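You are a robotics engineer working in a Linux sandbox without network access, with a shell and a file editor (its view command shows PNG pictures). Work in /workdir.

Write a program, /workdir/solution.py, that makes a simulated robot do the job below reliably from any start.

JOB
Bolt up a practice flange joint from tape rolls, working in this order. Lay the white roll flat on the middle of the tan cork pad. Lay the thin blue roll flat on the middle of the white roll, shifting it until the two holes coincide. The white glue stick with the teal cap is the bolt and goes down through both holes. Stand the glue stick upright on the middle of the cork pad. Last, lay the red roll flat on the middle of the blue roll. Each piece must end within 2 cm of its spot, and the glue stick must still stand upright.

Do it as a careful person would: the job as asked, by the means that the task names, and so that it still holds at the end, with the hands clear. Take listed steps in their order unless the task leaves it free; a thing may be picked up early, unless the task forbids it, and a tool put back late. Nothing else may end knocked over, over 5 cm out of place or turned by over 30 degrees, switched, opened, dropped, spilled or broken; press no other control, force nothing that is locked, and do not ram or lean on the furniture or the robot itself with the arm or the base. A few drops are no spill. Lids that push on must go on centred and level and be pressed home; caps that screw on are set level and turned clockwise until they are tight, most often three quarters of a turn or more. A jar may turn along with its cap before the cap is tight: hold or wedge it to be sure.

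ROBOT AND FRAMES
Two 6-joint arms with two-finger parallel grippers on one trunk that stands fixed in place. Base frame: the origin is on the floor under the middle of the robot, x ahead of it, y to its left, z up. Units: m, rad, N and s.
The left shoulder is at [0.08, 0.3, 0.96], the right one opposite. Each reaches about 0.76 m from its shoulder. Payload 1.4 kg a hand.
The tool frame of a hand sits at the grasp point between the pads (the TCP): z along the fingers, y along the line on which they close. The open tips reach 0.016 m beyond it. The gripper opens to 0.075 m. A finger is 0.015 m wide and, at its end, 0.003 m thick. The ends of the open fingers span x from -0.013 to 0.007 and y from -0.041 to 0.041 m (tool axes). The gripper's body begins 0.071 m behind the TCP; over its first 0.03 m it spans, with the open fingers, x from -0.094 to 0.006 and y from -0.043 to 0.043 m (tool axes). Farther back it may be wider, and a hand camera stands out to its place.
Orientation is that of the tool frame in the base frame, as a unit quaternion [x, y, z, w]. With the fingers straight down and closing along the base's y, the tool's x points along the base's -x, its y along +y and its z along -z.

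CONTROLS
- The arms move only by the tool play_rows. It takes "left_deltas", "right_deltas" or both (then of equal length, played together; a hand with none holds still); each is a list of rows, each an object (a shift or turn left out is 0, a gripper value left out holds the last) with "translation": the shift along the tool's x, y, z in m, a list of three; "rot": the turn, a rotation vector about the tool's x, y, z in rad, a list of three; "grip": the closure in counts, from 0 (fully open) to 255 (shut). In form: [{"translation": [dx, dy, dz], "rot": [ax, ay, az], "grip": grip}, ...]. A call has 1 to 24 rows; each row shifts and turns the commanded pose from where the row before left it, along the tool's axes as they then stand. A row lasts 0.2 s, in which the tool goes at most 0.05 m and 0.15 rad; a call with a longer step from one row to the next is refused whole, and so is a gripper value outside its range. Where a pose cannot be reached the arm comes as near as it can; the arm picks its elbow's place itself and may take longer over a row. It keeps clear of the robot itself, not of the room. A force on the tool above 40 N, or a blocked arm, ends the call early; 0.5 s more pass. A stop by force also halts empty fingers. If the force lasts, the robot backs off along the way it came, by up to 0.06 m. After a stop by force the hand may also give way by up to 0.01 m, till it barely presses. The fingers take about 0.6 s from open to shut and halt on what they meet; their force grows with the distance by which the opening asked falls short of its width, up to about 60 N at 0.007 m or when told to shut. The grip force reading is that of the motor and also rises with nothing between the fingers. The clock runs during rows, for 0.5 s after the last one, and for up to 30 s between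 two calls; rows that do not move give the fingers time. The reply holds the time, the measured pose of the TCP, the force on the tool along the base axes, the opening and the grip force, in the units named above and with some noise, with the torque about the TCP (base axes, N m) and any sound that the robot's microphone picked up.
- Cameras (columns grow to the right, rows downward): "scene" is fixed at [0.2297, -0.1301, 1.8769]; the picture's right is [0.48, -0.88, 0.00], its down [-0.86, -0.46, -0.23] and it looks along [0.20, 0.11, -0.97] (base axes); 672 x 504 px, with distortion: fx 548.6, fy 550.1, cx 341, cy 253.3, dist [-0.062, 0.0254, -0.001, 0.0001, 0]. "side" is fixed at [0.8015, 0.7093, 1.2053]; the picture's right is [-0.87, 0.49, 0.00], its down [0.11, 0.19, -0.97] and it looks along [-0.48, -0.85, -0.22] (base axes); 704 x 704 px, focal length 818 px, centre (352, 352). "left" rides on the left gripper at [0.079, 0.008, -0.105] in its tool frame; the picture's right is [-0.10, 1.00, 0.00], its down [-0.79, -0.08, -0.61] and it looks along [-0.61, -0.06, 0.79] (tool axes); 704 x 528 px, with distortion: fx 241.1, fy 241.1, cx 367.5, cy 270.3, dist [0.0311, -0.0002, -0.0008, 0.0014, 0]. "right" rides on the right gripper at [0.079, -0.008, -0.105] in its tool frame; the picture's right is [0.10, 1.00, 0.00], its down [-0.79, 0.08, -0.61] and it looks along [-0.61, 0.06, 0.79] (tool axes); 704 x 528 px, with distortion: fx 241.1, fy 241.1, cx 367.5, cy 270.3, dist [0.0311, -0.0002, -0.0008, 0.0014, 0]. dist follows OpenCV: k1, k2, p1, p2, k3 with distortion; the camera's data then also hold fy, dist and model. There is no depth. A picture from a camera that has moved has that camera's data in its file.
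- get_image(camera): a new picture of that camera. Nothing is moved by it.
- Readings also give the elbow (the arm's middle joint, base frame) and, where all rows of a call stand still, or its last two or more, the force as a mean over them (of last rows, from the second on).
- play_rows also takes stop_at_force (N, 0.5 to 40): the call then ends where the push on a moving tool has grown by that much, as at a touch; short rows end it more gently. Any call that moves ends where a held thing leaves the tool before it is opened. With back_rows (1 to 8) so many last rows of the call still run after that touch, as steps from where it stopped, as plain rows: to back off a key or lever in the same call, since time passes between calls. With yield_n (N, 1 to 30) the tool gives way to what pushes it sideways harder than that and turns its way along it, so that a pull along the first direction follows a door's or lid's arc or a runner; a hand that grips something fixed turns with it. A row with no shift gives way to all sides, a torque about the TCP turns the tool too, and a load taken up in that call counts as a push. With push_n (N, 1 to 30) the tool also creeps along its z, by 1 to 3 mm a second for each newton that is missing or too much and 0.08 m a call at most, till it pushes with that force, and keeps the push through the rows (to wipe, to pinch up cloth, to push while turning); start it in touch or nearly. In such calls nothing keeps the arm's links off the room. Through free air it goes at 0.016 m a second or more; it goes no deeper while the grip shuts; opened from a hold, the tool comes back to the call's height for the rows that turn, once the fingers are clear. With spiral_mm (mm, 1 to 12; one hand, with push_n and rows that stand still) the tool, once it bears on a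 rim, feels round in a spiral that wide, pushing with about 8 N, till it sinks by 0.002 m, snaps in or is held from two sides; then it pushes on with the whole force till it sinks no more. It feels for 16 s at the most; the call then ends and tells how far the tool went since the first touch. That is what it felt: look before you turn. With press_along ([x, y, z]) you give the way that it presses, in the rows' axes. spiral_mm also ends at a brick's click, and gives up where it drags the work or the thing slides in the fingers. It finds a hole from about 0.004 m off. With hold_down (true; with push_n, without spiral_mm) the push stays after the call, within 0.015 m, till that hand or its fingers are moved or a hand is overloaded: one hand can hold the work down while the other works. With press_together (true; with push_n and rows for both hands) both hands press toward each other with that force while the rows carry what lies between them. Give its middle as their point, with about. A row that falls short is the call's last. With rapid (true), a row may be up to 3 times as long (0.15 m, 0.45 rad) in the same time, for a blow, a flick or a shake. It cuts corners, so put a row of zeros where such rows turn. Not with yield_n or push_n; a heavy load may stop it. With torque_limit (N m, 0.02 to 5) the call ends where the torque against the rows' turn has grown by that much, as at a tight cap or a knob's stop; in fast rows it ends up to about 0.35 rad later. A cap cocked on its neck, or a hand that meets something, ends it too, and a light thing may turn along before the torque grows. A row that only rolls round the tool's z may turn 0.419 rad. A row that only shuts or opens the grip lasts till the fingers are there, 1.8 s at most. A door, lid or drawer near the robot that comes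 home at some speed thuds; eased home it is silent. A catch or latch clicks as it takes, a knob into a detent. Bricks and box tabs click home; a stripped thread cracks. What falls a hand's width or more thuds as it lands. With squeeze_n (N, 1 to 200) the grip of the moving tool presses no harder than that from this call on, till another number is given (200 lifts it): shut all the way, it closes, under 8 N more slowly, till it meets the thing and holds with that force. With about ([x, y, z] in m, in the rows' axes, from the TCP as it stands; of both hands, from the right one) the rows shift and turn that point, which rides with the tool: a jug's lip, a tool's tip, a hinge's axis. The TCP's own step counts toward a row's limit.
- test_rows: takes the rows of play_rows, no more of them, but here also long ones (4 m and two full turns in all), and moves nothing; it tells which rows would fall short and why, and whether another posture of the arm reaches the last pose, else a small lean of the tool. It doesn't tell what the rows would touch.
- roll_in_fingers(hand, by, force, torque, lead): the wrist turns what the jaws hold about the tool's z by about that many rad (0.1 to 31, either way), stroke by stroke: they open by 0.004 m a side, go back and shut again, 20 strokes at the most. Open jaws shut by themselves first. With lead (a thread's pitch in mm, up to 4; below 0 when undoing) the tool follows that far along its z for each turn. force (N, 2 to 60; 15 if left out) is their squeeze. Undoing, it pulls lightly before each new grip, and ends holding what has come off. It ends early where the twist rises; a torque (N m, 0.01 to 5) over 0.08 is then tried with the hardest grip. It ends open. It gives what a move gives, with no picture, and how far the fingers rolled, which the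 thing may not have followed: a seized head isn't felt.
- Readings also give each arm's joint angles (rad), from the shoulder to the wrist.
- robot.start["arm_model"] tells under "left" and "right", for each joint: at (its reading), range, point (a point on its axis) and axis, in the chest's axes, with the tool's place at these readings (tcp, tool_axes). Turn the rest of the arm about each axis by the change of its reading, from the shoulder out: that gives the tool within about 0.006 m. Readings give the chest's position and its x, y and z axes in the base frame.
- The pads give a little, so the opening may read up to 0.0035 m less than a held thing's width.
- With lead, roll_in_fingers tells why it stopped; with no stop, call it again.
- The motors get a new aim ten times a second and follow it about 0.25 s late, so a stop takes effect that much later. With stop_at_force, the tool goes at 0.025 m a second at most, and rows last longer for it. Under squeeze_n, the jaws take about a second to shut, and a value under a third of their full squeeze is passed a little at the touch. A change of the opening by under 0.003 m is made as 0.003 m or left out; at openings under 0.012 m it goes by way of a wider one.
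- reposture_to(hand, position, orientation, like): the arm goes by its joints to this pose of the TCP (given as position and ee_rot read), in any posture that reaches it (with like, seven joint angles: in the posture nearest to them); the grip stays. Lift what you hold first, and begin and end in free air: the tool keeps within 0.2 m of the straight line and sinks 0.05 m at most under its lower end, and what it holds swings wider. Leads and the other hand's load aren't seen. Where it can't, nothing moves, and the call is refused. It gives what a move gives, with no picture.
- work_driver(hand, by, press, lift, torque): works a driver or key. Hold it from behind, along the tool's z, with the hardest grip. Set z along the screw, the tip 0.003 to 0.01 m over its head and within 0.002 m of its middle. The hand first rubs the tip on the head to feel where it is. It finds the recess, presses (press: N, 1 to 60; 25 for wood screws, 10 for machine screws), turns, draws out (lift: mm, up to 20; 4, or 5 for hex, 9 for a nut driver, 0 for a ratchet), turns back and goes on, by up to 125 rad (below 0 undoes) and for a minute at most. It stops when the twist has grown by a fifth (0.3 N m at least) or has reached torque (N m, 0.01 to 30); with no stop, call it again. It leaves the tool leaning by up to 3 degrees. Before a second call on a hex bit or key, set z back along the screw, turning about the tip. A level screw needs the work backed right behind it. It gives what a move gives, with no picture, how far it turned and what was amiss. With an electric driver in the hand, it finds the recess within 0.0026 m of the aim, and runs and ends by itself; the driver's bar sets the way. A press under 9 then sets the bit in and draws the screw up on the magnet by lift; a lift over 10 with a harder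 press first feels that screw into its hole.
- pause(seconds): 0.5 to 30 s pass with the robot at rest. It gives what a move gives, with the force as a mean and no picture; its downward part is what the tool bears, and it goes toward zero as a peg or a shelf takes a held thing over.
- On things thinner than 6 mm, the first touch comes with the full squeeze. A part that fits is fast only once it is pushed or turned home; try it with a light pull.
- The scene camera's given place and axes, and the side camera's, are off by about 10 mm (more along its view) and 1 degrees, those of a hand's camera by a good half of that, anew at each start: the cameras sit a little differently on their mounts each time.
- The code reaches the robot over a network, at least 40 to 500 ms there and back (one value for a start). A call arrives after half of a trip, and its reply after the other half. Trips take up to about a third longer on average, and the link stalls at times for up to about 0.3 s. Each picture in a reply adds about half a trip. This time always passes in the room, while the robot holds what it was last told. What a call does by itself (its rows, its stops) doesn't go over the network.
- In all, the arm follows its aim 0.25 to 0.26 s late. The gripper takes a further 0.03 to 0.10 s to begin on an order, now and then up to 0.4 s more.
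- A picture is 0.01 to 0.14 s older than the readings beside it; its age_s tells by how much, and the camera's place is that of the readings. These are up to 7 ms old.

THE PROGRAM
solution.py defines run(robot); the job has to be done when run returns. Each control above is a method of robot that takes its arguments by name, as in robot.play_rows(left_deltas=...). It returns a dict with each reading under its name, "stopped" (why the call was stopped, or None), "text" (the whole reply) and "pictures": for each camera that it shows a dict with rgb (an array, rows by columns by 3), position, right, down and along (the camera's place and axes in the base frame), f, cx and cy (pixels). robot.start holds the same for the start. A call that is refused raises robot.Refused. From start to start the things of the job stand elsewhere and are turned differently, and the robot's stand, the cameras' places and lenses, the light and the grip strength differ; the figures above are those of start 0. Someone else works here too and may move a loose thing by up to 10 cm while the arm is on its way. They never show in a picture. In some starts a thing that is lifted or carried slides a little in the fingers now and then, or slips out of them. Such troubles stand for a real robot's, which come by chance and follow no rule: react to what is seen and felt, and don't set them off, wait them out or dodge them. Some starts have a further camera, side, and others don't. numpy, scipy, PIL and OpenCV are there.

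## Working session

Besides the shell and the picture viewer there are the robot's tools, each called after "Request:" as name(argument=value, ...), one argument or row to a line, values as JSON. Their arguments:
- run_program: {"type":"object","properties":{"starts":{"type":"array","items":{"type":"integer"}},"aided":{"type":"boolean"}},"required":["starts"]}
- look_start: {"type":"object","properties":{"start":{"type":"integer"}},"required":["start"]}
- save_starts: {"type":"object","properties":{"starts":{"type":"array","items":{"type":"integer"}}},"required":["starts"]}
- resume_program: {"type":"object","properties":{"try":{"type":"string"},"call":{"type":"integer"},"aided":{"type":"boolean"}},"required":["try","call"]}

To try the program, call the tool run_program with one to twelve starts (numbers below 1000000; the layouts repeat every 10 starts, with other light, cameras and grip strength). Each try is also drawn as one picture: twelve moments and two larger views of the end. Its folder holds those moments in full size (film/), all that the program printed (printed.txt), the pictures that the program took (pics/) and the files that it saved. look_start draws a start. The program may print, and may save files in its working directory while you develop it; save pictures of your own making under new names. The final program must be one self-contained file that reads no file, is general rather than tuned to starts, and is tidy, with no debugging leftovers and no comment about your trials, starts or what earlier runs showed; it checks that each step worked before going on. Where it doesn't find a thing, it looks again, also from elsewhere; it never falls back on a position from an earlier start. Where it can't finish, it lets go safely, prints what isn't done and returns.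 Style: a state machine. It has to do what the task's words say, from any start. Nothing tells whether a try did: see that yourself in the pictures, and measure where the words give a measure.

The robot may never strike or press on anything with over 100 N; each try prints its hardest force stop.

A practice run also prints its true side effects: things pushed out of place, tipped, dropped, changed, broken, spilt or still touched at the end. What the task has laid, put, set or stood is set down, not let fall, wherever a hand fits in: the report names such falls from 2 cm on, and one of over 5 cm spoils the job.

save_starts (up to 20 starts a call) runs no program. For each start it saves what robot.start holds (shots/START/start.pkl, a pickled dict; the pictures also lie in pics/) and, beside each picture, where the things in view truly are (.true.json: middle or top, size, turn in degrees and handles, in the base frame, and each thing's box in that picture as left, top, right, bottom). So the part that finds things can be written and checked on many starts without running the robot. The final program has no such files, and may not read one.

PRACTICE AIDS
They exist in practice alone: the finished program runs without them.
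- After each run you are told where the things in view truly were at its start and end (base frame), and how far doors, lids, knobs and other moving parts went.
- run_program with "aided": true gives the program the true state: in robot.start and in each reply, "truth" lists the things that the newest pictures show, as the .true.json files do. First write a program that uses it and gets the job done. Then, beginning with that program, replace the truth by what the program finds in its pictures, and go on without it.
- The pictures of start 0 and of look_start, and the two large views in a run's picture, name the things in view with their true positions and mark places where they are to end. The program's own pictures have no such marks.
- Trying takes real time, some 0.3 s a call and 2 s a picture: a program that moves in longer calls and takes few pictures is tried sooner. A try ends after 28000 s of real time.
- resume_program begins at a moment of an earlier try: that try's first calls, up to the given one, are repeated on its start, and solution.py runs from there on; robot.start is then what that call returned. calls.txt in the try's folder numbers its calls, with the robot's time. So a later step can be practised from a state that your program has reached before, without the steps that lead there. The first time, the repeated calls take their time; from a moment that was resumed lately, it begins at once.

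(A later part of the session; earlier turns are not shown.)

```bash
cd /workdir/dev && ls -la && wc -l p*.py && cat build.sh && cat p0_head.py
```

```text
total 276
drwxr-xr-x 2 agent agent  4096 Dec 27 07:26 .
drwxr-xr-x 8 agent agent  4096 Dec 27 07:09 ..
-rw-r--r-- 1 agent agent  1306 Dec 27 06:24 arm.py
-rw-r--r-- 1 agent agent  2297 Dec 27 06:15 base.py
-rwxr-xr-x 1 agent agent   252 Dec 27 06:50 build.sh
-rw-r--r-- 1 agent agent  1406 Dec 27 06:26 col.py
-rw-r--r-- 1 agent agent   335 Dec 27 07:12 data.py
-rw-r--r-- 1 agent agent  1162 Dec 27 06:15 e1.py
-rw-r--r-- 1 agent agent   739 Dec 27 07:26 e10.py
-rw-r--r-- 1 agent agent   911 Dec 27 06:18 e2.py
-rw-r--r-- 1 agent agent   860 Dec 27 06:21 e3.py
-rw-r--r-- 1 agent agent  1128 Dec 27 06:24 e4.py
-rw-r--r-- 1 agent agent   546 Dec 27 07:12 e5.py
-rw-r--r-- 1 agent agent  1328 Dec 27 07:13 e6.py
-rw-r--r-- 1 agent agent  1199 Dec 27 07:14 e7.py
-rw-r--r-- 1 agent agent   804 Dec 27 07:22 e8.py
-rw-r--r-- 1 agent agent   328 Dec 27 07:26 e9.py
-rw-r--r-- 1 agent agent  4113 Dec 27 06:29 fing.py
-rw-r--r-- 1 agent agent  1679 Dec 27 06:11 kin.py
-rw-r--r-- 1 agent agent   718 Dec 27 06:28 lib.py
-rw-r--r-- 1 agent agent   676 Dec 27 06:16 mont.py
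-rw-r--r-- 1 agent agent 68208 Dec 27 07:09 old007.py
-rw-r--r-- 1 agent agent  4744 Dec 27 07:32 p0_head.py
-rw-r--r-- 1 agent agent 15827 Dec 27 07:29 p1_vision.py
-rw-r--r-- 1 agent agent  9976 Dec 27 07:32 p2_map.py
-rw-r--r-- 1 agent agent 12741 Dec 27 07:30 p3_arm.py
-rw-r--r-- 1 agent agent 10951 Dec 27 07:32 p4_plan.py
-rw-r--r-- 1 agent agent 13992 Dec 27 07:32 p5_job.py
-rw-r--r-- 1 agent agent  2342 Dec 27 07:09 replay.py
-rw-r--r-- 1 agent agent  4750 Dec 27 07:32 shim.py
-rw-r--r-- 1 agent agent   676 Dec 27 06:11 t1.py
-rw-r--r-- 1 agent agent  1850 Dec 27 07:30 t_hand.py
-rw-r--r-- 1 agent agent   894 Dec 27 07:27 t_map.py
-rw-r--r-- 1 agent agent  1530 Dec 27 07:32 t_plan.py
-rw-r--r-- 1 agent agent   847 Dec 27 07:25 t_scene.py
-rw-r--r-- 1 agent agent   717 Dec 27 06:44 t_stick.py
-rw-r--r-- 1 agent agent  2812 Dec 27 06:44 t_zoom.py
  144 p0_head.py
  314 p1_vision.py
  213 p2_map.py
  247 p3_arm.py
  225 p4_plan.py
  321 p5_job.py
 1464 total
#!/bin/bash
cd /workdir/dev; cat p[0-9]_*.py > ../solution.py; if [ "$1" != final ]; then cat shim.py $1 >> ../solution.py; fi; python -m pyflakes ../solution.py 2>/dev/null | head; python -c "import ast;ast.parse(open('/workdir/solution.py').read())"
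"""Bolts up a practice flange joint: white roll, blue roll, glue stick and red roll on a cork pad.

The overhead camera keeps a map of the bench. Each hand's camera measures a part relative to the
fingers just before they take it or set it down. A state machine looks, takes the first step of
the job that is not done, does it and looks again.
"""
from collections import Counter
from copy import copy
from dataclasses import dataclass

import cv2
import numpy as np
from scipy.spatial.transform import Rotation

UP = np.array([0.0, 0.0, 1.0])
BENCH_Z = 0.90
BORE = 0.0384
RADIUS = {"white": 0.055, "blue": 0.056, "red": 0.055, "stick": 0.0121, "pad": 0.068}
CORE = {"white": 0.039, "blue": 0.041, "red": 0.039}  # where the tape ends and the card core begins
HEIGHT = {"white": 0.048, "blue": 0.025, "red": 0.048, "stick": 0.097, "pad": 0.008}
PAD_HALF = np.array([0.060, 0.045])
CAP_LENGTH = 0.0386
BAND = (0.0156, 0.019)  # the teal ring on the stick, from its foot
ROLLS = ("white", "blue", "red")

STEPS = ("white", "blue", "stick", "red")
SUPPORT = {"white": "pad", "blue": "white", "stick": "pad", "red": "blue"}
LANDMARK = {"white": "pad", "blue": "white", "stick": "blue", "red": "blue"}
ENTRY = {"white": 0.055, "blue": 0.018, "stick": 0.087, "red": 0.037}  # the straight way down
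LABEL = {"white": "white roll", "blue": "blue roll", "red": "red roll", "stick": "glue stick",
         "pad": "cork pad"}


class Trouble(Exception):
    """A step did not go as planned."""


# ---------------------------------------------------------------------------------- geometry

def unit(v):
    return v / (np.linalg.norm(v, axis=-1, keepdims=True) + 1e-12)


def turn(vector):
    vector = np.asarray(vector, float)
    return Rotation.from_rotvec(vector.reshape(-1, 3)).as_matrix().reshape(vector.shape + (3,))


def rotvec(matrix):
    return Rotation.from_matrix(matrix.reshape(-1, 3, 3)).as_rotvec().reshape(matrix.shape[:-1])


def about(axis, angle):
    """Turns by one or many angles about the x (0), y (1) or z (2) axis."""
    return turn(np.multiply.outer(angle, np.eye(3)[axis]))


def rotate(matrix, vector):
    return np.einsum("...ij,...j->...i", matrix, vector)


def swing(a, b):
    """The shortest turn that takes direction a to direction b."""
    normal = np.cross(a, b)
    return turn(unit(normal) * np.arctan2(np.linalg.norm(normal), a @ b))


def heading(angle):
    return np.stack([np.cos(angle), np.sin(angle), np.zeros_like(angle)], axis=-1)


def pointing(bearing, tilt):
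    """Tool axes with the fingers tilted from straight down toward a bearing, closing level."""
    return about(2, bearing) @ about(1, np.pi - tilt)


def apart(a, b):
    """Level distance between points."""
    return np.linalg.norm(a[..., :2] - b[..., :2], axis=-1)


def ramp(x, low, high):
    return np.clip((x - low) / (high - low), 0.0, 1.0)


def corner_distance(beside, above):
    """Signed distance from a block, given the distances beyond its side and beyond its top."""
    inside = np.minimum(np.maximum(beside, above), 0)
    return np.sqrt(np.maximum(beside, 0) ** 2 + np.maximum(above, 0) ** 2) + inside


def spread(shift, twist):
    """The covariance of a shift and a turn with these standard deviations."""
    return np.diag(np.append(np.broadcast_to(shift, 3), np.broadcast_to(twist, 3)) ** 2)


def lever(arm):
    """Maps a shift and a turn about one point to those about a point at an arm from it."""
    return np.block([[np.eye(3), np.cross(np.eye(3), arm).T], [np.zeros((3, 3)), np.eye(3)]])


@dataclass
class Pose:
    """One pose or an array of poses."""
    p: np.ndarray
    R: np.ndarray

    def __matmul__(self, other):
        return Pose(self.p + rotate(self.R, other.p), self.R @ other.R)

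    def __getitem__(self, index):
        return Pose(self.p[index], self.R[index])

    def inverse(self):
        return Pose(-self.R.T @ self.p, self.R.T)

    def apply(self, points):
        offset = self.p if self.p.ndim == 1 else self.p[..., None, :]
        return points @ np.swapaxes(self.R, -1, -2) + offset

    def shifted(self, by):
        return Pose(self.p + by, self.R)

    def toward(self, other, shares):
        shares = np.asarray(shares)[..., None]
        return Pose(self.p + shares * (other.p - self.p),
                    self.R @ turn(shares * rotvec(self.R.T @ other.R)))

    def distance(self, other):
        """How far and by what angle another pose lies from this one."""
        return np.linalg.norm(other.p - self.p), np.linalg.norm(rotvec(self.R.T @ other.R))

    @property
    def axis(self):
        return self.R[..., 2]

    @property
    def lean(self):
        return np.arccos(np.clip(self.R[..., 2, 2], -1.0, 1.0))


ORIGIN = Pose(np.zeros(3), np.eye(3))
```

```bash
cd /workdir/dev && cat p1_vision.py
```

```text
# ------------------------------------------------------------------------------------ vision

COLOURS = ("white", "blue", "red", "teal", "white top", "blue top", "red top", "teal top", "tan", "dark")
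FEWEST_EDGES = 20


def balanced(rgb):
    """The picture with the room's greys made neutral and of a set brightness."""
    pixels = rgb[::6, ::6].reshape(-1, 3) + 4.0
    pixels = pixels[(pixels.max(axis=1) < 250) & (pixels.min(axis=1) > 30)]
    tints, grey = np.log(pixels / pixels[:, 1:2]), np.zeros(3)
    for width in (0.15, 0.1, 0.07, 0.07, 0.05):
        weights = np.exp(-0.5 * np.sum((tints - grey) ** 2, axis=1) / width ** 2)
        grey = weights @ tints / weights.sum()
    gain = np.exp(-grey) * np.clip(200 / np.percentile(pixels[weights > 0.3, 1], 90), 0.8, 1.6)
    return np.minimum(rgb * gain, 255 * gain.min()).astype(np.float32)


def colour_maps(rgb):
    """How well each pixel fits each of COLOURS, from 0 to 1."""
    r, g, b = np.moveaxis(rgb + 4.0, -1, 0)
    u, v = np.log(r / g), np.log(b / g)
    bright = rgb.max(axis=-1)
    sides = [
        ramp(np.abs(u - 0.03), 0.19, 0.12) * ramp(np.abs(v + 0.05), 0.23, 0.15) * ramp(g, 45, 75),
        ramp(v - u, 0.15, 0.33) * ramp(v, 0.08, 0.18) * ramp(bright, 12, 25),
        ramp(u + 0.5 * (v + 0.05).clip(-0.2, 0.3), 0.38, 0.58) * ramp(bright, 22, 40),
        ramp(u, -0.20, -0.38) * ramp(np.abs(v), 0.26, 0.15),
    ]
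    glare = 0.8 * ramp(bright, 140, 185)
    tan = ramp(u + v, -0.03, -0.11) * ramp(u, 0.0, 0.06) * ramp(u, 0.58, 0.43) * ramp(g, 45, 70)
    dark = ramp(bright, 130, 85) * ramp(np.abs(u), 0.6, 0.4) * ramp(np.abs(v), 0.8, 0.55)
    return np.array(sides + [np.maximum(side, glare) for side in sides] + [tan, dark], np.float32)


def camera_pose(picture):
    axes = np.array([picture["right"], picture["down"], picture["along"]]).T
    return Pose(np.array(picture["position"], float), turn(rotvec(axes)))


class View:
    """One picture, with its camera's pose in the frame in which things are to be measured."""

    def __init__(self, picture, camera):
        self.rgb = cv2.GaussianBlur(balanced(picture["rgb"]), (0, 0), 0.7)
        self.tone = np.sqrt(self.rgb)
        self.colour = colour_maps(self.rgb)
        self.hidden = np.zeros(self.rgb.shape[:2], np.uint8)
        self.camera = camera
        self.focal = np.array([picture["f"], picture.get("fy", picture["f"])])
        self.centre = np.array([picture["cx"], picture["cy"]])
        self.dist = np.array(picture.get("dist", np.zeros(5)), float)

    def project(self, points):
        local = (points - self.camera.p) @ self.camera.R
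        depth = np.maximum(local[..., 2], 1e-3)
        x, y = np.clip(local[..., 0] / depth, -2, 2), np.clip(local[..., 1] / depth, -2, 2)
        k1, k2, p1, p2, k3 = self.dist
        r2 = x * x + y * y
        gain = 1 + r2 * (k1 + r2 * (k2 + r2 * k3))
        bent = np.stack([x * gain + 2 * p1 * x * y + p2 * (r2 + 2 * x * x),
                         y * gain + p1 * (r2 + 2 * y * y) + 2 * p2 * x * y], axis=-1)
        return bent * self.focal + self.centre

    def sample(self, layer, pixels):
        """Values of a layer at a two-dimensional array of pixels; zero outside the picture."""
        return cv2.remap(layer, pixels.astype(np.float32), None, cv2.INTER_LINEAR)

    def frames(self, pixels):
        return np.all((pixels > 3) & (pixels < np.array(self.hidden.shape[::-1]) - 4), axis=-1)

    def shows(self, pixels):
        rows, cols = self.hidden.shape
        x, y = np.moveaxis(np.rint(pixels).astype(int), -1, 0)
        return self.frames(pixels) & (self.hidden[y.clip(0, rows - 1), x.clip(0, cols - 1)] == 0)

    def hide(self, points, grow=3):
        """Masks the outline of a convex body that stands in front of what is sought."""
        hull = cv2.convexHull(np.rint(self.project(points)).astype(np.int32))
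        cv2.fillConvexPoly(self.hidden, hull, 1)
        cv2.polylines(self.hidden, [hull], True, 1, 2 * grow)


class Edges:
    """Points along the visible edges of a model, each with the colour that lies on its inside."""

    def __init__(self):
        self.rows = []

    def add(self, points, inward, colour, crease=False):
        if len(points) > 1:
            along = unit(np.gradient(points, axis=0))
            kind = np.tile([COLOURS.index(colour), crease], (len(points), 1))
            self.rows.append(np.hstack([points, along, np.broadcast_to(inward, points.shape), kind]))

    def line(self, a, b, count, inward, colour, crease=False):
        shares = (np.arange(count)[:, None] + 0.5) / count
        self.add(a + shares * (b - a), inward, colour, crease)

    def arc(self, radius, z, start, end, count, inward, colour, crease=False):
        """inward: the radial and the axial part of the way from the edge into the colour."""
        angles = start + (end - start) * (np.arange(count) + 0.5) / max(count, 1)
        radial = np.column_stack([np.cos(angles), np.sin(angles), np.zeros(count)])
        self.add(radius * radial + z * UP, inward[0] * radial + inward[1] * UP, colour, crease)

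    def table(self):
        return np.vstack(self.rows)


def cylinder_sides(edges, eye, radius, low, high, count, colour):
    """Adds the two side outlines; returns the bearing of the eye and the half arc that faces it."""
    bearing = np.arctan2(eye[1], eye[0])
    half = np.arccos(min(1.0, radius / (np.hypot(eye[0], eye[1]) + 1e-9)))
    if half > 0.3:
        for angle in (bearing - half, bearing + half):
            out = heading(angle)
            edges.line(radius * out + low * UP, radius * out + high * UP, count, -out, colour)
    return bearing, half


def roll_edges(name, eye):
    edges, radius, top = Edges(), RADIUS[name], HEIGHT[name] / 2
    distance = np.linalg.norm(eye)
    flank = np.hypot(eye[0], eye[1]) / distance * HEIGHT[name] / distance
    bearing, half = cylinder_sides(edges, eye, radius, -top, top, int(min(12, 60 * flank)), name)
    near, count = (bearing - half, bearing + half), int(22 * half)
    edges.arc(radius, -top, *near, count, (-0.05, 1), name)
    face = ramp((eye[2] - top) / distance, 0.05, 0.4)  # how open the top face lies to the eye
    edges.arc(radius, top, near[1], near[0] + 2 * np.pi, int(22 * (np.pi - half) * face), (-1, 0), name + " top")
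    edges.arc(CORE[name], top, 0, 2 * np.pi, int(44 * face), (1, 0), name + " top")
    if flank > 0.06:
        edges.arc(radius, top, *near, count, (0, -1), name, crease=eye[2] > top - 0.05 * distance)
    return edges.table()


def stick_edges(eye):
    edges, radius, top = Edges(), RADIUS["stick"], HEIGHT["stick"] / 2
    seam = top - CAP_LENGTH
    cylinder_sides(edges, eye, radius, -top + 0.002, seam, 14, "white")
    bearing, half = cylinder_sides(edges, eye, radius, seam, top - 0.004, 12, "teal")
    near = (bearing - 0.8 * half, bearing + 0.8 * half)
    far = (bearing + half, bearing - half + 2 * np.pi)
    edges.arc(radius, seam, *near, 8, (0, 1), "teal")
    edges.arc(radius, -top, *near, 8, (0, 1), "white")
    edges.arc(radius - 0.0015, top - 0.001, *(far if eye[2] > top else near), 8, (-0.3, -1), "teal top")
    if np.linalg.norm(eye) < 0.25:
        edges.arc(radius, BAND[0] - top, *near, 5, (0, -1), "white")
        edges.arc(radius, BAND[1] - top, *near, 5, (0, 1), "white")
    return edges.table()


def pad_edges():
    edges = Edges()
    corners = np.array([[1, 1, 1], [-1, 1, 1], [-1, -1, 1], [1, -1, 1]]) * np.append(PAD_HALF, HEIGHT["pad"] / 2)
    for a, b in zip(corners, np.roll(corners, -1, axis=0)):
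        edges.line(a, b, 24, unit(np.cross(UP, b - a)), "tan")
    return edges.table()


def finger_edges(width, mirror):
    """The outline of the open fingers in the tool frame; the left gripper mirrors the right one."""
    edges = Edges()
    for side in (-1, 1):
        def at(x, y, z):
            return np.array([x, side * (width / 2 + y), z])
        inward = np.array([0.0, -side, 0.0])
        edges.line(at(0.0062, 0.002, 0.017), at(0.0067, 0.0071, -0.0123), 10, inward, "dark")
        edges.line(at(0.0067, 0.0071, -0.0123), at(0.0061, 0.0237, -0.0503), 14, inward, "dark")
        edges.line(at(-0.0079, 0.0, 0.0128), at(-0.0452, 0.002, -0.0282), 14, -inward, "dark")
    rack = np.array([0.0076, mirror * (0.013 - width / 2), -0.064])
    edges.line(rack, rack + [0, mirror * 0.016, 0], 8, -UP, "dark")
    return edges.table()


def part_distance(name, pose, points):
    """The signed distance of points from a part, taken as a tube or a cylinder."""
    arm = points - pose.p
    along = arm @ pose.axis
    out = np.sqrt(np.maximum(np.einsum("...i,...i", arm, arm) - along ** 2, 0))
    beside = np.maximum(out - RADIUS[name], BORE - out if name in ROLLS else -1.0)
    return corner_distance(beside, np.abs(along) - HEIGHT[name] / 2)


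def part_model(name, others=()):
    """The part's edges as seen from an eye; others: (name, pose in its frame) of what may hide them."""
    def model(eye):
        table = roll_edges(name, eye) if name in ROLLS else stick_edges(eye) if name == "stick" else pad_edges()
        for other, pose in others:
            points = table[:, None, :3]
            rays = unit(eye - points)
            reach = np.sum((pose.p - points) * rays, axis=-1, keepdims=True) + np.linspace(-0.06, 0.06, 25)[:, None]
            gaps = part_distance(other, pose, points + reach.clip(0.002, np.linalg.norm(eye)) * rays)
            table = table[gaps.min(axis=1) > -0.0003]
        return table
    return model


def laid_out(view, model, pose):
    """The model's edge points at a pose: places, pixels, outward picture normals and kinds."""
    table = model(pose.inverse().apply(view.camera.p))
    points = pose.apply(table[:, :3])
    pixels = view.project(points)
    along = unit(view.project(points + 1e-4 * table[:, 3:6] @ pose.R.T) - pixels)
    inward = view.project(points + 1e-4 * table[:, 6:9] @ pose.R.T) - pixels
    normals = along[:, ::-1] * [1, -1]
    normals *= -np.sign(np.sum(normals * inward, axis=1, keepdims=True))
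    return points, pixels, normals, table[:, 9].astype(int), table[:, 10] > 0


def edge_strength(view, inner, outer, colour, crease):
    """How much pairs of pixels look like the two sides of an edge; edge points run along axis 0."""
    own_in, own_out = np.zeros(inner.shape[:2]), np.zeros(inner.shape[:2])
    for k in np.unique(colour):
        own_in[colour == k] = view.sample(view.colour[k], inner[colour == k])
        own_out[colour == k] = view.sample(view.colour[k], outer[colour == k])
    step = np.linalg.norm(view.sample(view.tone, inner) - view.sample(view.tone, outer), axis=-1)
    alike = np.where(crease[:, None], 0.0, 0.45 * own_out)
    return own_in * (1 - alike) * step / (step + 1.2) * view.shows(inner) * view.shows(outer)


def search(view, model, pose, doubt):
    """Samples poses round a guess; returns the few that fit best and how many pixels they may be off."""
    points, pixels, normals, colour, crease = laid_out(view, model, pose)
    if view.shows(pixels).sum() < FEWEST_EDGES:
        return [pose], 3.0
    thin = slice(None, None, 2)
    arms, normals, shape = (points - pose.p)[thin, None], normals[thin, None], np.linalg.cholesky(doubt).T
    random = np.random.default_rng(0)
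    trials, reach = 1.3 * random.normal(size=(2500, 6)), None
    for stage, share in enumerate((0.4, 0.16, 0.0)):
        moves = trials @ shape
        moved = view.project(arms + np.cross(moves[:, 3:], arms) + moves[:, :3] + pose.p)
        reach = reach or np.clip(0.6 * np.median(np.abs(np.sum((moved - pixels[thin, None]) * normals, -1))), 3, 10)
        gap = max(2.0, reach * (1 - 0.25 * stage))
        score = edge_strength(view, moved - gap * normals, moved + gap * normals, colour[thin], crease[thin])
        best = trials[np.argsort(0.003 * np.sum(trials ** 2, axis=1) - score.mean(axis=0))[:20]]
        trials = np.vstack([best, np.repeat(best, 40, axis=0) + share * random.normal(size=(800, 6))])
    return [Pose(pose.p + move[:3], turn(move[3:]) @ pose.R) for move in best[[0, 6, 19]] @ shape] + [pose], reach


def find_edges(view, pixels, normals, colour, crease, reach):
    """For each edge point, how far along its normal the picture's edge lies, and how clear it is."""
    steps = np.arange(-reach - 1, reach + 1.01, 0.5)
    line = pixels[:, None] + steps[:, None] * normals[:, None]
    across = normals[:, None]
    slope = np.linalg.norm(view.sample(view.tone, line + across) - view.sample(view.tone, line - across),
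                           axis=-1)
    strength = edge_strength(view, line - 2.2 * across, line + 2.2 * across, colour, crease)
    peak = (slope >= np.roll(slope, 1, axis=1)) & (slope > np.roll(slope, -1, axis=1))
    peak[:, [0, -1]] = False
    merit = strength * peak * slope / (slope + 0.6)
    k = np.argmax(merit * np.exp(-0.5 * (steps / reach) ** 2), axis=1).clip(1, len(steps) - 2)
    rows = np.arange(len(k))
    before, at, after = slope[rows, k - 1], slope[rows, k], slope[rows, k + 1]
    offset = steps[k] + 0.25 * (after - before) / np.maximum(2 * at - before - after, 1e-6)
    return offset.clip(-reach - 1, reach + 1), ramp(merit[rows, k], 0.05, 0.3)


@dataclass
class Fit:
    pose: Pose
    shown: int  # how many of the model's edge points are in view
    hits: float  # how many of these lie on an edge of the picture
    change: np.ndarray  # the shift and the turn from the guess
    doubt: np.ndarray  # their covariance
    surprise: float  # their size, against what was expected

    @property
    def share(self):
        return self.hits / max(self.shown, FEWEST_EDGES)

    @property
    def clear(self):
        return self.share > 0.55 + 0.008 * self.surprise

    @property
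    def merit(self):
        return self.hits - 0.4 * (self.shown - self.hits) - 0.5 * self.surprise


def refine(views, pose, guess, doubt, reach):
    """Draws the models of (view, model) pairs that share one pose onto the pictures' edges."""
    prior = np.linalg.inv(doubt)
    for reach in (reach, reach, 0.7 * reach, 0.5 * reach, 3, 2.5, 2.5):
        reach = max(reach, 2.5)
        slopes, offsets, weights, shown = [np.zeros((0, 6))], [[]], [[]], 0
        for view, model in views:
            points, pixels, normals, colour, crease = laid_out(view, model, pose)
            if not view.shows(pixels).any():
                continue
            offset, weight = find_edges(view, pixels, normals, colour, crease, reach)
            shift = np.stack([np.sum((view.project(points + 1e-5 * e) - pixels) * normals, axis=1)
                              for e in np.eye(3)], axis=1) / 1e-5
            slopes.append(np.hstack([shift, np.cross(points - pose.p, shift)]))
            offsets.append(offset)
            weights.append(weight)
            shown += view.shows(pixels).sum()
        slope, offset, weight = (np.concatenate(a) for a in (slopes, offsets, weights))
        change, step = np.append(pose.p - guess.p, rotvec(pose.R @ guess.R.T)), np.zeros(6)
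        for scale in (0.7 * reach, 0.4 * reach, 0.3 * reach):
            trust = 0.15 * weight / (1 + ((offset - slope @ step) / scale) ** 2) ** 2
            information = slope.T @ (trust[:, None] * slope) + prior
            step = np.linalg.solve(information, slope.T @ (trust * offset) - prior @ change)
        pose, change = Pose(pose.p + step[:3], turn(step[3:]) @ pose.R), change + step
    hits = np.sum(weight * ramp(np.abs(offset - slope @ step), 2.2, 1.2))
    return Fit(pose, shown, hits, change, np.linalg.inv(information), change @ prior @ change)


def locate(view, model, guess, doubt):
    """The best fit of a model near a guess; doubt is the covariance of its shift and turn."""
    starts, reach = search(view, model, guess, doubt)
    return max((refine([(view, model)], start, guess, doubt, reach) for start in starts), key=lambda fit: fit.merit)
```

```bash
cd /workdir/dev && cat p2_map.py p3_arm.py
```

```text
# ------------------------------------------------------------------------- the map of the bench

CELL = 0.0025
GRID_X, GRID_Y = np.meshgrid(np.arange(0.2, 1.05, CELL), np.arange(-0.7, 0.7, CELL), indexing="ij")
SMALL_THINGS, LARGE_THINGS = 0.04, 0.11  # how high unknown things are taken to be


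def resting(name, xy, floor, R=ORIGIN.R):
    return Pose(np.array([xy[0], xy[1], floor + HEIGHT[name] / 2]), R)


def seat_height(name):
    """The height on which a part stands in the finished joint."""
    return seat_height(SUPPORT[name]) + HEIGHT[SUPPORT[name]] if name in SUPPORT else BENCH_Z


def outline(name, pose):
    """Points whose hull is the part."""
    rim = RADIUS[name] * heading(np.linspace(0, 2 * np.pi, 24))
    if name == "pad":
        rim = np.array([[1, 1, 0], [-1, 1, 0], [-1, -1, 0], [1, -1, 0]]) * np.append(PAD_HALF, 0)
    return pose.apply(np.vstack([rim + side * HEIGHT[name] / 2 * UP for side in (-1, 1)]))


def plane_pixels(view, z):
    return view.project(np.dstack([GRID_X, GRID_Y, np.full(GRID_X.shape, z)]))


def cells(points):
    i = np.rint((points[..., 0] - GRID_X[0, 0]) / CELL).astype(int).clip(0, GRID_X.shape[0] - 1)
    j = np.rint((points[..., 1] - GRID_Y[0, 0]) / CELL).astype(int).clip(0, GRID_X.shape[1] - 1)
    return i, j


def gap_to(mask):
    """Each cell's distance from the nearest cell of a mask."""
    gaps = cv2.distanceTransform((~mask).astype(np.uint8), cv2.DIST_L2, cv2.DIST_MASK_PRECISE)
    return np.minimum(gaps * CELL, 1.0)


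def without_slivers(mask, radius):
    return mask & (gap_to(gap_to(~mask) > radius) <= 1.5 * radius)


def hull_of(mask):
    hull = np.zeros(mask.shape, np.uint8)
    if mask.any():
        cv2.fillConvexPoly(hull, cv2.convexHull(cv2.findNonZero(mask.astype(np.uint8))), 1)
    return hull > 0


def templates(name):
    """(yaw, template) pairs: positive where the part's colour lies, negative round it."""
    x, y = np.meshgrid(*[np.arange(-36, 37) * CELL] * 2, indexing="ij")
    r = np.hypot(x, y)
    if name == "pad":
        shapes = []
        for yaw in np.radians(np.arange(0, 180, 12)):
            out = np.maximum(np.abs(x * np.cos(yaw) + y * np.sin(yaw)) - PAD_HALF[0],
                             np.abs(y * np.cos(yaw) - x * np.sin(yaw)) - PAD_HALF[1])
            shapes.append((yaw, out < 0, (out > 0.002) & (out < 0.015)))
    elif name == "stick":
        shapes = [(0.0, r < 0.011, (r > 0.032) & (r < 0.05))]
    else:
        face = (r > BORE + 0.002) & (r < RADIUS[name])
        shapes = [(0.0, face, (r < 0.034) | (np.abs(r - 0.074) < 0.006))]
    return [(yaw, (on / on.sum() - off / off.sum()).astype(np.float32)) for yaw, on, off in shapes]


def candidates(view, name, floor, count=2):
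    """Poses, resting at a given height, at which the picture looks most like the part."""
    layer = view.colour[COLOURS.index({"pad": "tan", "stick": "teal"}.get(name, name))] * (view.hidden == 0)
    if name == "white":
        layer = layer * ramp(view.rgb[..., 1], 110, 210)
    top = floor + HEIGHT[name] - (0.012 if name == "stick" else 0.0)
    layer = view.sample(layer, plane_pixels(view, top))
    shapes = templates(name)
    scores = np.array([cv2.filter2D(layer, -1, t, borderType=cv2.BORDER_CONSTANT) for _, t in shapes])
    found = []
    for _ in range(count):
        k, i, j = np.unravel_index(np.argmax(scores), scores.shape)
        if scores[k, i, j] < 0.25:
            break
        found.append(resting(name, (GRID_X[i, j], GRID_Y[i, j]), floor, about(2, shapes[k][0])))
        scores[:, max(i - 16, 0):i + 17, max(j - 16, 0):j + 17] = 0
    return found


def convincing(name, fit):
    return fit.share > {"stick": 0.4, "pad": 0.66}.get(name, 0.55)


def overhead_pose(picture):
    """The fixed camera's pose, raised or lowered till the parts' sizes put them on the bench."""
    view, errors = View(picture, camera_pose(picture)), []
    for name in ("white", "red", "pad"):
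        for guess in candidates(view, name, BENCH_Z, 1):
            fit = locate(view, part_model(name), guess, spread([0.004, 0.004, 0.02], [0.004, 0.004, 0.1]))
            if convincing(name, fit):
                errors.append(fit.pose.p[2] - guess.p[2])
    return view.camera.shifted(-np.median(errors or [0.0]) * UP)


class Bench:
    """Where the parts lie, and where other things take up room."""

    def __init__(self):
        self.parts = {}
        self.wood = None
        self.bare = np.zeros(GRID_X.shape, bool)
        self.things = np.zeros(GRID_X.shape, bool)
        self.edge_gap = np.zeros(GRID_X.shape)
        self.thing_gaps = []

    def without(self, name):
        bench = copy(self)
        bench.parts = {other: pose for other, pose in self.parts.items() if other != name}
        return bench

    def in_joint(self, pose):
        return "pad" in self.parts and apart(pose.p, self.parts["pad"].p) < 0.04

    def seat(self, name):
        """Where a part belongs: on its support, or where that is going to be."""
        support = self.parts.get(SUPPORT[name])
        return resting(name, (support if support and self.in_joint(support) else self.parts["pad"]).p, seat_height(name))

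    def cover(self, name):
        """The roll that lies on a part, if any."""
        pose = self.parts[name]
        for other in reversed(ROLLS):
            if other != name and other in self.parts and apart(self.parts[other].p, pose.p) < 0.085:
                if self.parts[other].p[2] - HEIGHT[other] / 2 > pose.p[2] + HEIGHT[name] / 2 - 0.025 \
                        and self.parts[other].p[2] > pose.p[2] + 0.01:
                    return other
        return None

    def miss(self, name):
        """How far a part lies from its spot; infinite unless it rests level at the right height."""
        if name not in self.parts or "pad" not in self.parts:
            return np.inf
        pose, seat = self.parts[name], self.seat(name)
        level = pose.lean < 0.1 and abs(pose.p[2] - seat.p[2]) < 0.006
        return apart(pose.p, seat.p) if level else np.inf

    def model(self, name, pose):
        """The edge model of a part at a pose, less what the other parts hide."""
        return part_model(name, [(other, pose.inverse() @ place) for other, place in self.parts.items()
                                 if other not in (name, "pad")])

    def find(self, view, name, doubt=0.0):
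        """Looks for a part all over a picture, whose camera's pose may be off by some doubt."""
        found = []
        doubt = spread(np.array([0.004, 0.004, 0.001]) + doubt, np.array([0.004, 0.004, 0.1]) + 4 * doubt)
        for floor in {BENCH_Z, seat_height(name) if "pad" in self.parts else BENCH_Z}:
            for guess in candidates(view, name, floor):
                seated = floor > BENCH_Z
                if seated and apart(guess.p, self.seat(name).p) > (0.026 if name == "stick" else 0.05):
                    continue
                fit = locate(view, self.model(name, guess), guess, doubt)
                if convincing(name, fit):
                    yaw = swing(fit.pose.axis, UP) @ fit.pose.R
                    found.append((fit.share + 0.1 * seated, resting(name, fit.pose.p, floor, yaw)))
        return max(found, key=lambda pair: pair[0])[1] if found else None

    def map_things(self, view):
        """Finds the bench's front and left edges, and marks what is neither bare wood nor a part."""
        for name, pose in self.parts.items():
            view.hide(outline(name, pose))
        pixels = plane_pixels(view, BENCH_Z)
        seen = view.shows(pixels)
        r, g, b = np.moveaxis(np.log(view.sample(view.rgb, pixels) + 4.0), -1, 0)
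        tint = np.dstack([r - g, b - g, g])
        if self.wood is None:
            places = np.zeros(GRID_X.shape, bool)
            places[cells(np.array([pose.p for pose in self.parts.values()]))] = True
            self.wood = np.median(tint[seen & (gap_to(hull_of(places)) < 0.07)], axis=0)
        redder, bluer, lighter = np.moveaxis(tint - self.wood, -1, 0)
        wooden = (np.abs(redder - 0.03) < 0.17) & (np.abs(bluer) < 0.25) & (np.abs(lighter + 0.35) < 0.75)
        bare = without_slivers(seen & wooden & (redder > -0.07) & (lighter > -0.5), 0.008)
        _, labels, stats, _ = cv2.connectedComponentsWithStats(bare.astype(np.uint8))
        self.bare |= labels == 1 + np.argmax(stats[1:, cv2.CC_STAT_AREA])
        columns = cells(np.array([[0.0, -0.1], [0.0, 0.1]]))[1]
        right, left = GRID_X[hull_of(self.bare)[:, columns].argmax(axis=0), 0]
        slant = (left - right) / 0.2
        along = GRID_Y + slant * GRID_X
        self.edge_gap = np.minimum(GRID_X - (left + right) / 2 - slant * GRID_Y, along[self.bare].max() - along)
        self.things = np.where(seen, ~wooden, self.things) | ~view.frames(pixels)
        things = without_slivers(self.things & (self.edge_gap > 0), 0.008)
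        large = without_slivers(gap_to(gap_to(things) > 0.02) > 0.02, 0.06)
        self.thing_gaps = [(gap_to(things), SMALL_THINGS), (gap_to(large), LARGE_THINGS)]

    def clearance(self, points, skip=()):
        """The distance of points from the bench and from all that is on it."""
        height = points[..., 2] - BENCH_Z
        nearest, index = height, cells(points)
        for gap, tall in self.thing_gaps:
            nearest = np.minimum(nearest, corner_distance(gap[index] - CELL, height - tall))
        for name, pose in self.parts.items():
            if name not in skip:
                nearest = np.minimum(nearest, part_distance(name, pose, points))
        return nearest

    def room_for(self, name, places):
        """The free margin round a part that would stand on the bare bench at these places."""
        index = cells(places)
        room = np.minimum(self.edge_gap[index], self.thing_gaps[0][0][index])
        for other, pose in self.parts.items():
            if other != name:
                room = np.minimum(room, apart(places, pose.p) - RADIUS[other])
        return room - RADIUS[name]


# ------------------------------------------------------------------------------------- the arms

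FULL_OPENING = 0.075
ELBOW_BEND = 0.24  # the elbow's reading when the arm is straight
PLAY = np.array([3.0, 10.0, 10.0, 9.0, 5.0, 5.0]) * 1e-3  # by how much each joint trails its aim
MAP_DOUBT = spread([0.0025, 0.0025, 0.0012], [0.008, 0.008, 0.02])
FINGER_BALLS = np.array([[0.000, 0.002, 0.010, 0.006], [0.000, 0.003, -0.010, 0.006],
                         [-0.003, 0.007, -0.031, 0.009], [-0.007, 0.012, -0.055, 0.013],
                         [-0.028, 0.003, -0.022, 0.007], [-0.050, 0.008, -0.055, 0.014]])
BODY_BALLS = np.array([[x, y, -0.085, 0.016] for x in (-0.010, -0.044, -0.078) for y in (-0.03, 0.0, 0.03)]
                      + [[-0.044, 0, -0.120, 0.034], [-0.044, 0, -0.166, 0.042], [0.020, 0, -0.115, 0.010],
                         [0.048, 0, -0.113, 0.010], [0.083, 0, -0.111, 0.019]])


def hand_balls(width):
    """The gripper and its camera as balls (x, y, z, radius) in the tool frame."""
    finger = FINGER_BALLS + [0, width / 2, 0, 0]
    return np.vstack([finger, finger * [1, -1, 1, 1], BODY_BALLS])


def part_balls(name, pose):
    radius = 0.012
    levels = np.linspace(-1, 1, round(HEIGHT[name] / 2 / radius)) * (HEIGHT[name] / 2 - radius)
    rim = (RADIUS[name] - radius) * heading(np.arange(12 if name in ROLLS else 1) * np.pi / 6)
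    centres = pose.apply(np.vstack([rim + level * UP for level in levels]))
    return np.column_stack([centres, np.full(len(centres), radius)])


def box_round(centres, radius):
    return np.vstack([centres + side * radius * axis for side in (-1, 1) for axis in np.eye(3)])


class Chain:
    """Kinematics of an arm: swivel, shoulder, elbow, wrist pitch, wrist yaw and roll."""

    def __init__(self, model, chest):
        point, axis = np.array(model["point"]) + chest, np.array(model["axis"])
        upper, fore = point[3] - point[1], point[4] - point[3]
        self.base = np.append(point[0, :2], point[1, 2])
        self.out = apart(point[1], point[0])
        self.links = np.linalg.norm([upper, fore, np.cross(point[5] - point[4], axis[5])], axis=1)
        wrist = point[6] + axis[6] * ((point[5] - point[6]) @ axis[6])
        self.wrist = np.array(model["tool_axes"]) @ (wrist - np.array(model["tcp"]) - chest)
        self.low = np.array([-1.5, -1.5, 0.2, -1.52, -1.52, -2.04])
        self.high = np.array([1.5, 2.04, 2.78, 1.52, 1.52, 2.04])

    def solve(self, pose):
        """Joint angles for poses, and how far (m) each pose lies inside the arm's reach."""
        upper, fore, hand = self.links
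        wrist = pose.p + pose.R @ self.wrist - self.base
        swivel = np.arctan2(wrist[..., 1], wrist[..., 0])
        local = about(2, -swivel) @ pose.R
        pitch = np.arctan2(local[..., 0, 2], local[..., 2, 2]) % (2 * np.pi)
        yaw = np.arcsin(local[..., 1, 2].clip(-1, 1))
        roll = np.arctan2(local[..., 1, 0], local[..., 1, 1])
        out = np.hypot(wrist[..., 0], wrist[..., 1]) - self.out - hand * np.sin(pitch)
        up = wrist[..., 2] - hand * np.cos(pitch)
        span = np.hypot(out, up)
        elbow = np.arccos(((span ** 2 - upper ** 2 - fore ** 2) / (2 * upper * fore)).clip(-1, np.cos(self.low[2])))
        shoulder = np.arctan2(out, up) - np.arctan2(fore * np.sin(elbow), upper + fore * np.cos(elbow))
        joints = np.stack([swivel, shoulder, elbow, pitch - shoulder - elbow - ELBOW_BEND, yaw, roll], axis=-1)
        margin = np.minimum(joints - self.low + [0, 0, 1, 0, 0, 0], self.high - joints).min(axis=-1)
        return joints, np.minimum(upper + fore - 0.003 - span, 0.2 * margin)

    def pose(self, joints):
        swivel, shoulder, elbow, bend, yaw, roll = joints.clip(self.low, self.high)
        angles = np.cumsum([shoulder, elbow, bend + ELBOW_BEND])
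        wrist = (self.out + self.links @ np.sin(angles)) * heading(swivel) + self.links @ np.cos(angles) * UP
        R = about(2, swivel) @ about(1, angles[2]) @ about(0, -yaw) @ about(2, roll)
        return Pose(self.base + wrist - R @ self.wrist, R)


class Hand:
    """One arm. Poses given to it and by it are in the map's frame; the readings differ a little."""

    def __init__(self, robot, side):
        self.robot, self.side = robot, side
        self.outward = 1 if side == "left" else -1
        self.chain = Chain(robot.start["arm_model"][side], np.array(robot.start["chest position"]))
        self.read(robot.start)
        self.command = self.reading
        self.grip = 0
        self.driven = np.zeros(6)  # the side from which each joint was last moved
        self.droop = np.zeros(6)
        self.offset = np.zeros(6)  # shift and turn from the reading to the true pose
        self.doubt = spread(0.018, 0.04)
        self.mount = self.given_mount = self.reading.inverse() @ camera_pose(robot.start["pictures"][side])
        self.held, self.hold = None, None

    def read(self, reply):
        axes = Rotation.from_quat(reply[self.side + "_ee_rot"]).as_matrix()
        self.reading = Pose(np.array(reply[self.side + "_position"]), axes)
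        self.elbow = np.array(reply[self.side + "_elbow"])
        self.width = reply[self.side + "_width"]

    @property
    def pose(self):
        return Pose(self.reading.p + self.offset[:3], turn(self.offset[3:]) @ self.reading.R)

    @property
    def shoulder(self):
        return self.chain.base + self.offset[:3]

    def as_read(self, pose):
        return Pose(pose.p - self.offset[:3], turn(-self.offset[3:]) @ pose.R)

    def slack(self, poses):
        return self.chain.solve(self.as_read(poses))[1]

    def station(self, outward, reach, height, tilt):
        """A pose at a bearing from the shoulder, counted away from the robot's middle."""
        bearing = self.outward * np.radians(outward)
        place = self.chain.base * [1, 1, 0] + reach * heading(bearing) + height * UP
        return Pose(place + self.offset[:3], pointing(bearing, np.radians(tilt)))

    def balls(self):
        balls = hand_balls(self.width)
        return np.vstack([balls, part_balls(self.held, self.hold)]) if self.held else balls

    def play(self, rows, **options):
        reply = self.robot.play_rows(**{self.side + "_deltas": rows}, **options)
        self.read(reply)
        if reply["stopped"] or "out of reach" in reply["text"]:
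            self.command, self.driven = self.reading, np.zeros(6)
            raise Trouble(f"the {self.side} arm stopped: {reply['stopped'] or 'out of reach'}")

    def follow(self, path, step=0.03, free=True):
        """Moves through poses, aiming beyond them by the joints' play and droop."""
        joints = self.chain.solve(self.reading)[0]
        rows = []
        for k, pose in enumerate(path):
            previous, joints = joints, self.chain.solve(self.as_read(pose))[0]
            self.driven = np.clip(self.driven + (joints - previous) / 0.003, -1, 1)
            aim = self.chain.pose(joints + self.droop + PLAY * self.driven)
            way, angle = self.command.distance(aim)
            length = max(way / step, angle / (4 * step), angle / 0.14)
            if length < 0.5 and k < len(path) - 1:
                continue
            count = max(1, int(np.ceil(length)))
            for point in self.command.toward(aim, np.arange(1, count + 1) / count):
                row = self.command.inverse() @ point
                rows.append({"translation": row.p.tolist(), "rot": rotvec(row.R).tolist(), "grip": self.grip})
                self.command = point
        for k in range(0, len(rows), 24):
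            self.play(rows[k:k + 24])
        if free:
            lag = self.chain.solve(self.command)[0] - self.chain.solve(self.reading)[0]
            self.droop = np.clip(lag - PLAY * self.driven, -0.07, 0.07)

    def move(self, goal, within=0.002, step=0.02):
        """Goes straight to a pose and corrects until the readings show it."""
        way, angle = self.pose.distance(goal)
        count = 1 + int(max(way / 0.015, angle / 0.06))
        self.follow(list(self.pose.toward(goal, np.arange(1, count + 1) / count)), step)
        nearest = self.chain.pose(self.chain.solve(self.as_read(goal))[0])
        for attempt in range(3):
            way, angle = self.reading.distance(nearest)
            if way < within and angle < 10 * within:
                return
            if attempt and way > 0.014:
                raise Trouble(f"the {self.side} hand is held up")
            self.follow([goal], step)

    def set_width(self, width, **options):
        self.grip = int(np.clip(round(255 * (1 - width / FULL_OPENING)), 0, 255))
        self.play([{"grip": self.grip}], **options)

    def picture(self):
        return self.robot.get_image(camera=self.side)["pictures"][self.side]

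    def view(self):
        """A new picture in the map's frame, with the gripper masked."""
        picture = self.picture()
        self.reading = camera_pose(picture) @ self.given_mount.inverse()
        self.doubt += spread(0.001, 0.006)
        view = View(picture, self.pose @ self.mount)
        finger = np.array([[7, 0, 17], [7, 3, 17], [-10, 0, 16], [7, 25, -55], [7, 25, -70], [-85, 0, -68]])
        for side in (-1, 1):
            view.hide(self.pose.apply((finger / 1000 + [0, self.width / 2, 0]) * [1, side, 1]))
        view.hide(self.pose.apply(np.array([[x, y, z] for x in (0.008, -0.09) for y in (-0.045, 0.045)
                                            for z in (-0.064, -0.13)])))
        return view

    def hide_in(self, view):
        """Masks this arm in a picture from a fixed camera."""
        elbow, wrist = self.elbow + self.offset[:3], self.pose.apply(self.chain.wrist)
        margin = 0.015 + np.sqrt(self.doubt[0, 0])
        view.hide(box_round(np.array([self.shoulder, elbow]), 0.08))
        view.hide(box_round(np.array([elbow, wrist + 0.06 * UP, wrist]), 0.06 + margin))
        for ball in self.balls():
            view.hide(box_round(self.pose.apply(ball[:3])[None], ball[3] + margin))

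    def calibrate(self):
        """Finds how the camera sits on the gripper, from the fingers' outline at two openings."""
        views = []
        for width in (FULL_OPENING, 0.044):
            self.set_width(width)
            edges = finger_edges(self.width, -self.outward)
            views.append((View(self.picture(), self.mount), lambda eye, edges=edges: edges))
        doubt = spread(0.006, 0.008)
        starts = [locate(view, model, ORIGIN, doubt).pose for view, model in views]
        fit = max((refine(views, start, ORIGIN, doubt, 4) for start in starts), key=lambda fit: fit.hits)
        if fit.share > 0.6:
            self.mount = fit.pose.inverse() @ self.mount
        return fit.share > 0.6

    def sight(self, view, model, known):
        """Fits a mapped part in this hand's picture and, if it is there, corrects the offset by it."""
        slope = -lever(known.p - self.pose.p)
        doubt = slope @ self.doubt @ slope.T + MAP_DOUBT
        view.camera = self.pose @ self.mount
        fit = locate(view, model, known, doubt)
        if fit.clear:
            seen = self.pose.inverse() @ fit.pose
            gain = self.doubt @ slope.T @ np.linalg.inv(doubt)
            self.offset += gain @ fit.change
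            self.doubt -= gain @ (doubt - fit.doubt) @ gain.T
            fit.pose = self.pose @ seen
        return fit

    def look(self, view, bench, target=None):
        """Sights the mapped parts that are in view, the target last; returns the target's fit."""
        if self.held:
            view.hide(outline(self.held, self.pose @ self.hold))
        models = {name: bench.model(name, pose) for name, pose in bench.parts.items()}
        size = {name: view.shows(laid_out(view, models[name], pose)[1]).sum() / apart(pose.p, view.camera.p)
                for name, pose in bench.parts.items()}
        for name in sorted(models, key=size.get, reverse=True)[:3]:
            self.sight(view, models[name], bench.parts[name])
        return target and self.sight(view, models[target], bench.parts[target])

    def check_hold(self, view, bench):
        """Measures how the held part sits in the fingers."""
        expected = self.pose @ self.hold
        slope = lever(expected.p - self.pose.p)
        fits = [locate(view, bench.model(self.held, expected), expected, slope @ spread(shift, twist) @ slope.T)
                for shift, twist in ((0.003, 0.04), (0.007, 0.15))]
        fit = max(fits, key=lambda fit: fit.merit)
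        if fit.clear:
            self.hold = self.pose.inverse() @ Pose(fit.pose.p, swing(expected.axis, fit.pose.axis) @ expected.R)
        return fit

    def forget_some(self):
        """The offset changes with the arm's posture and load."""
        self.doubt += spread(0.004, 0.018)
```

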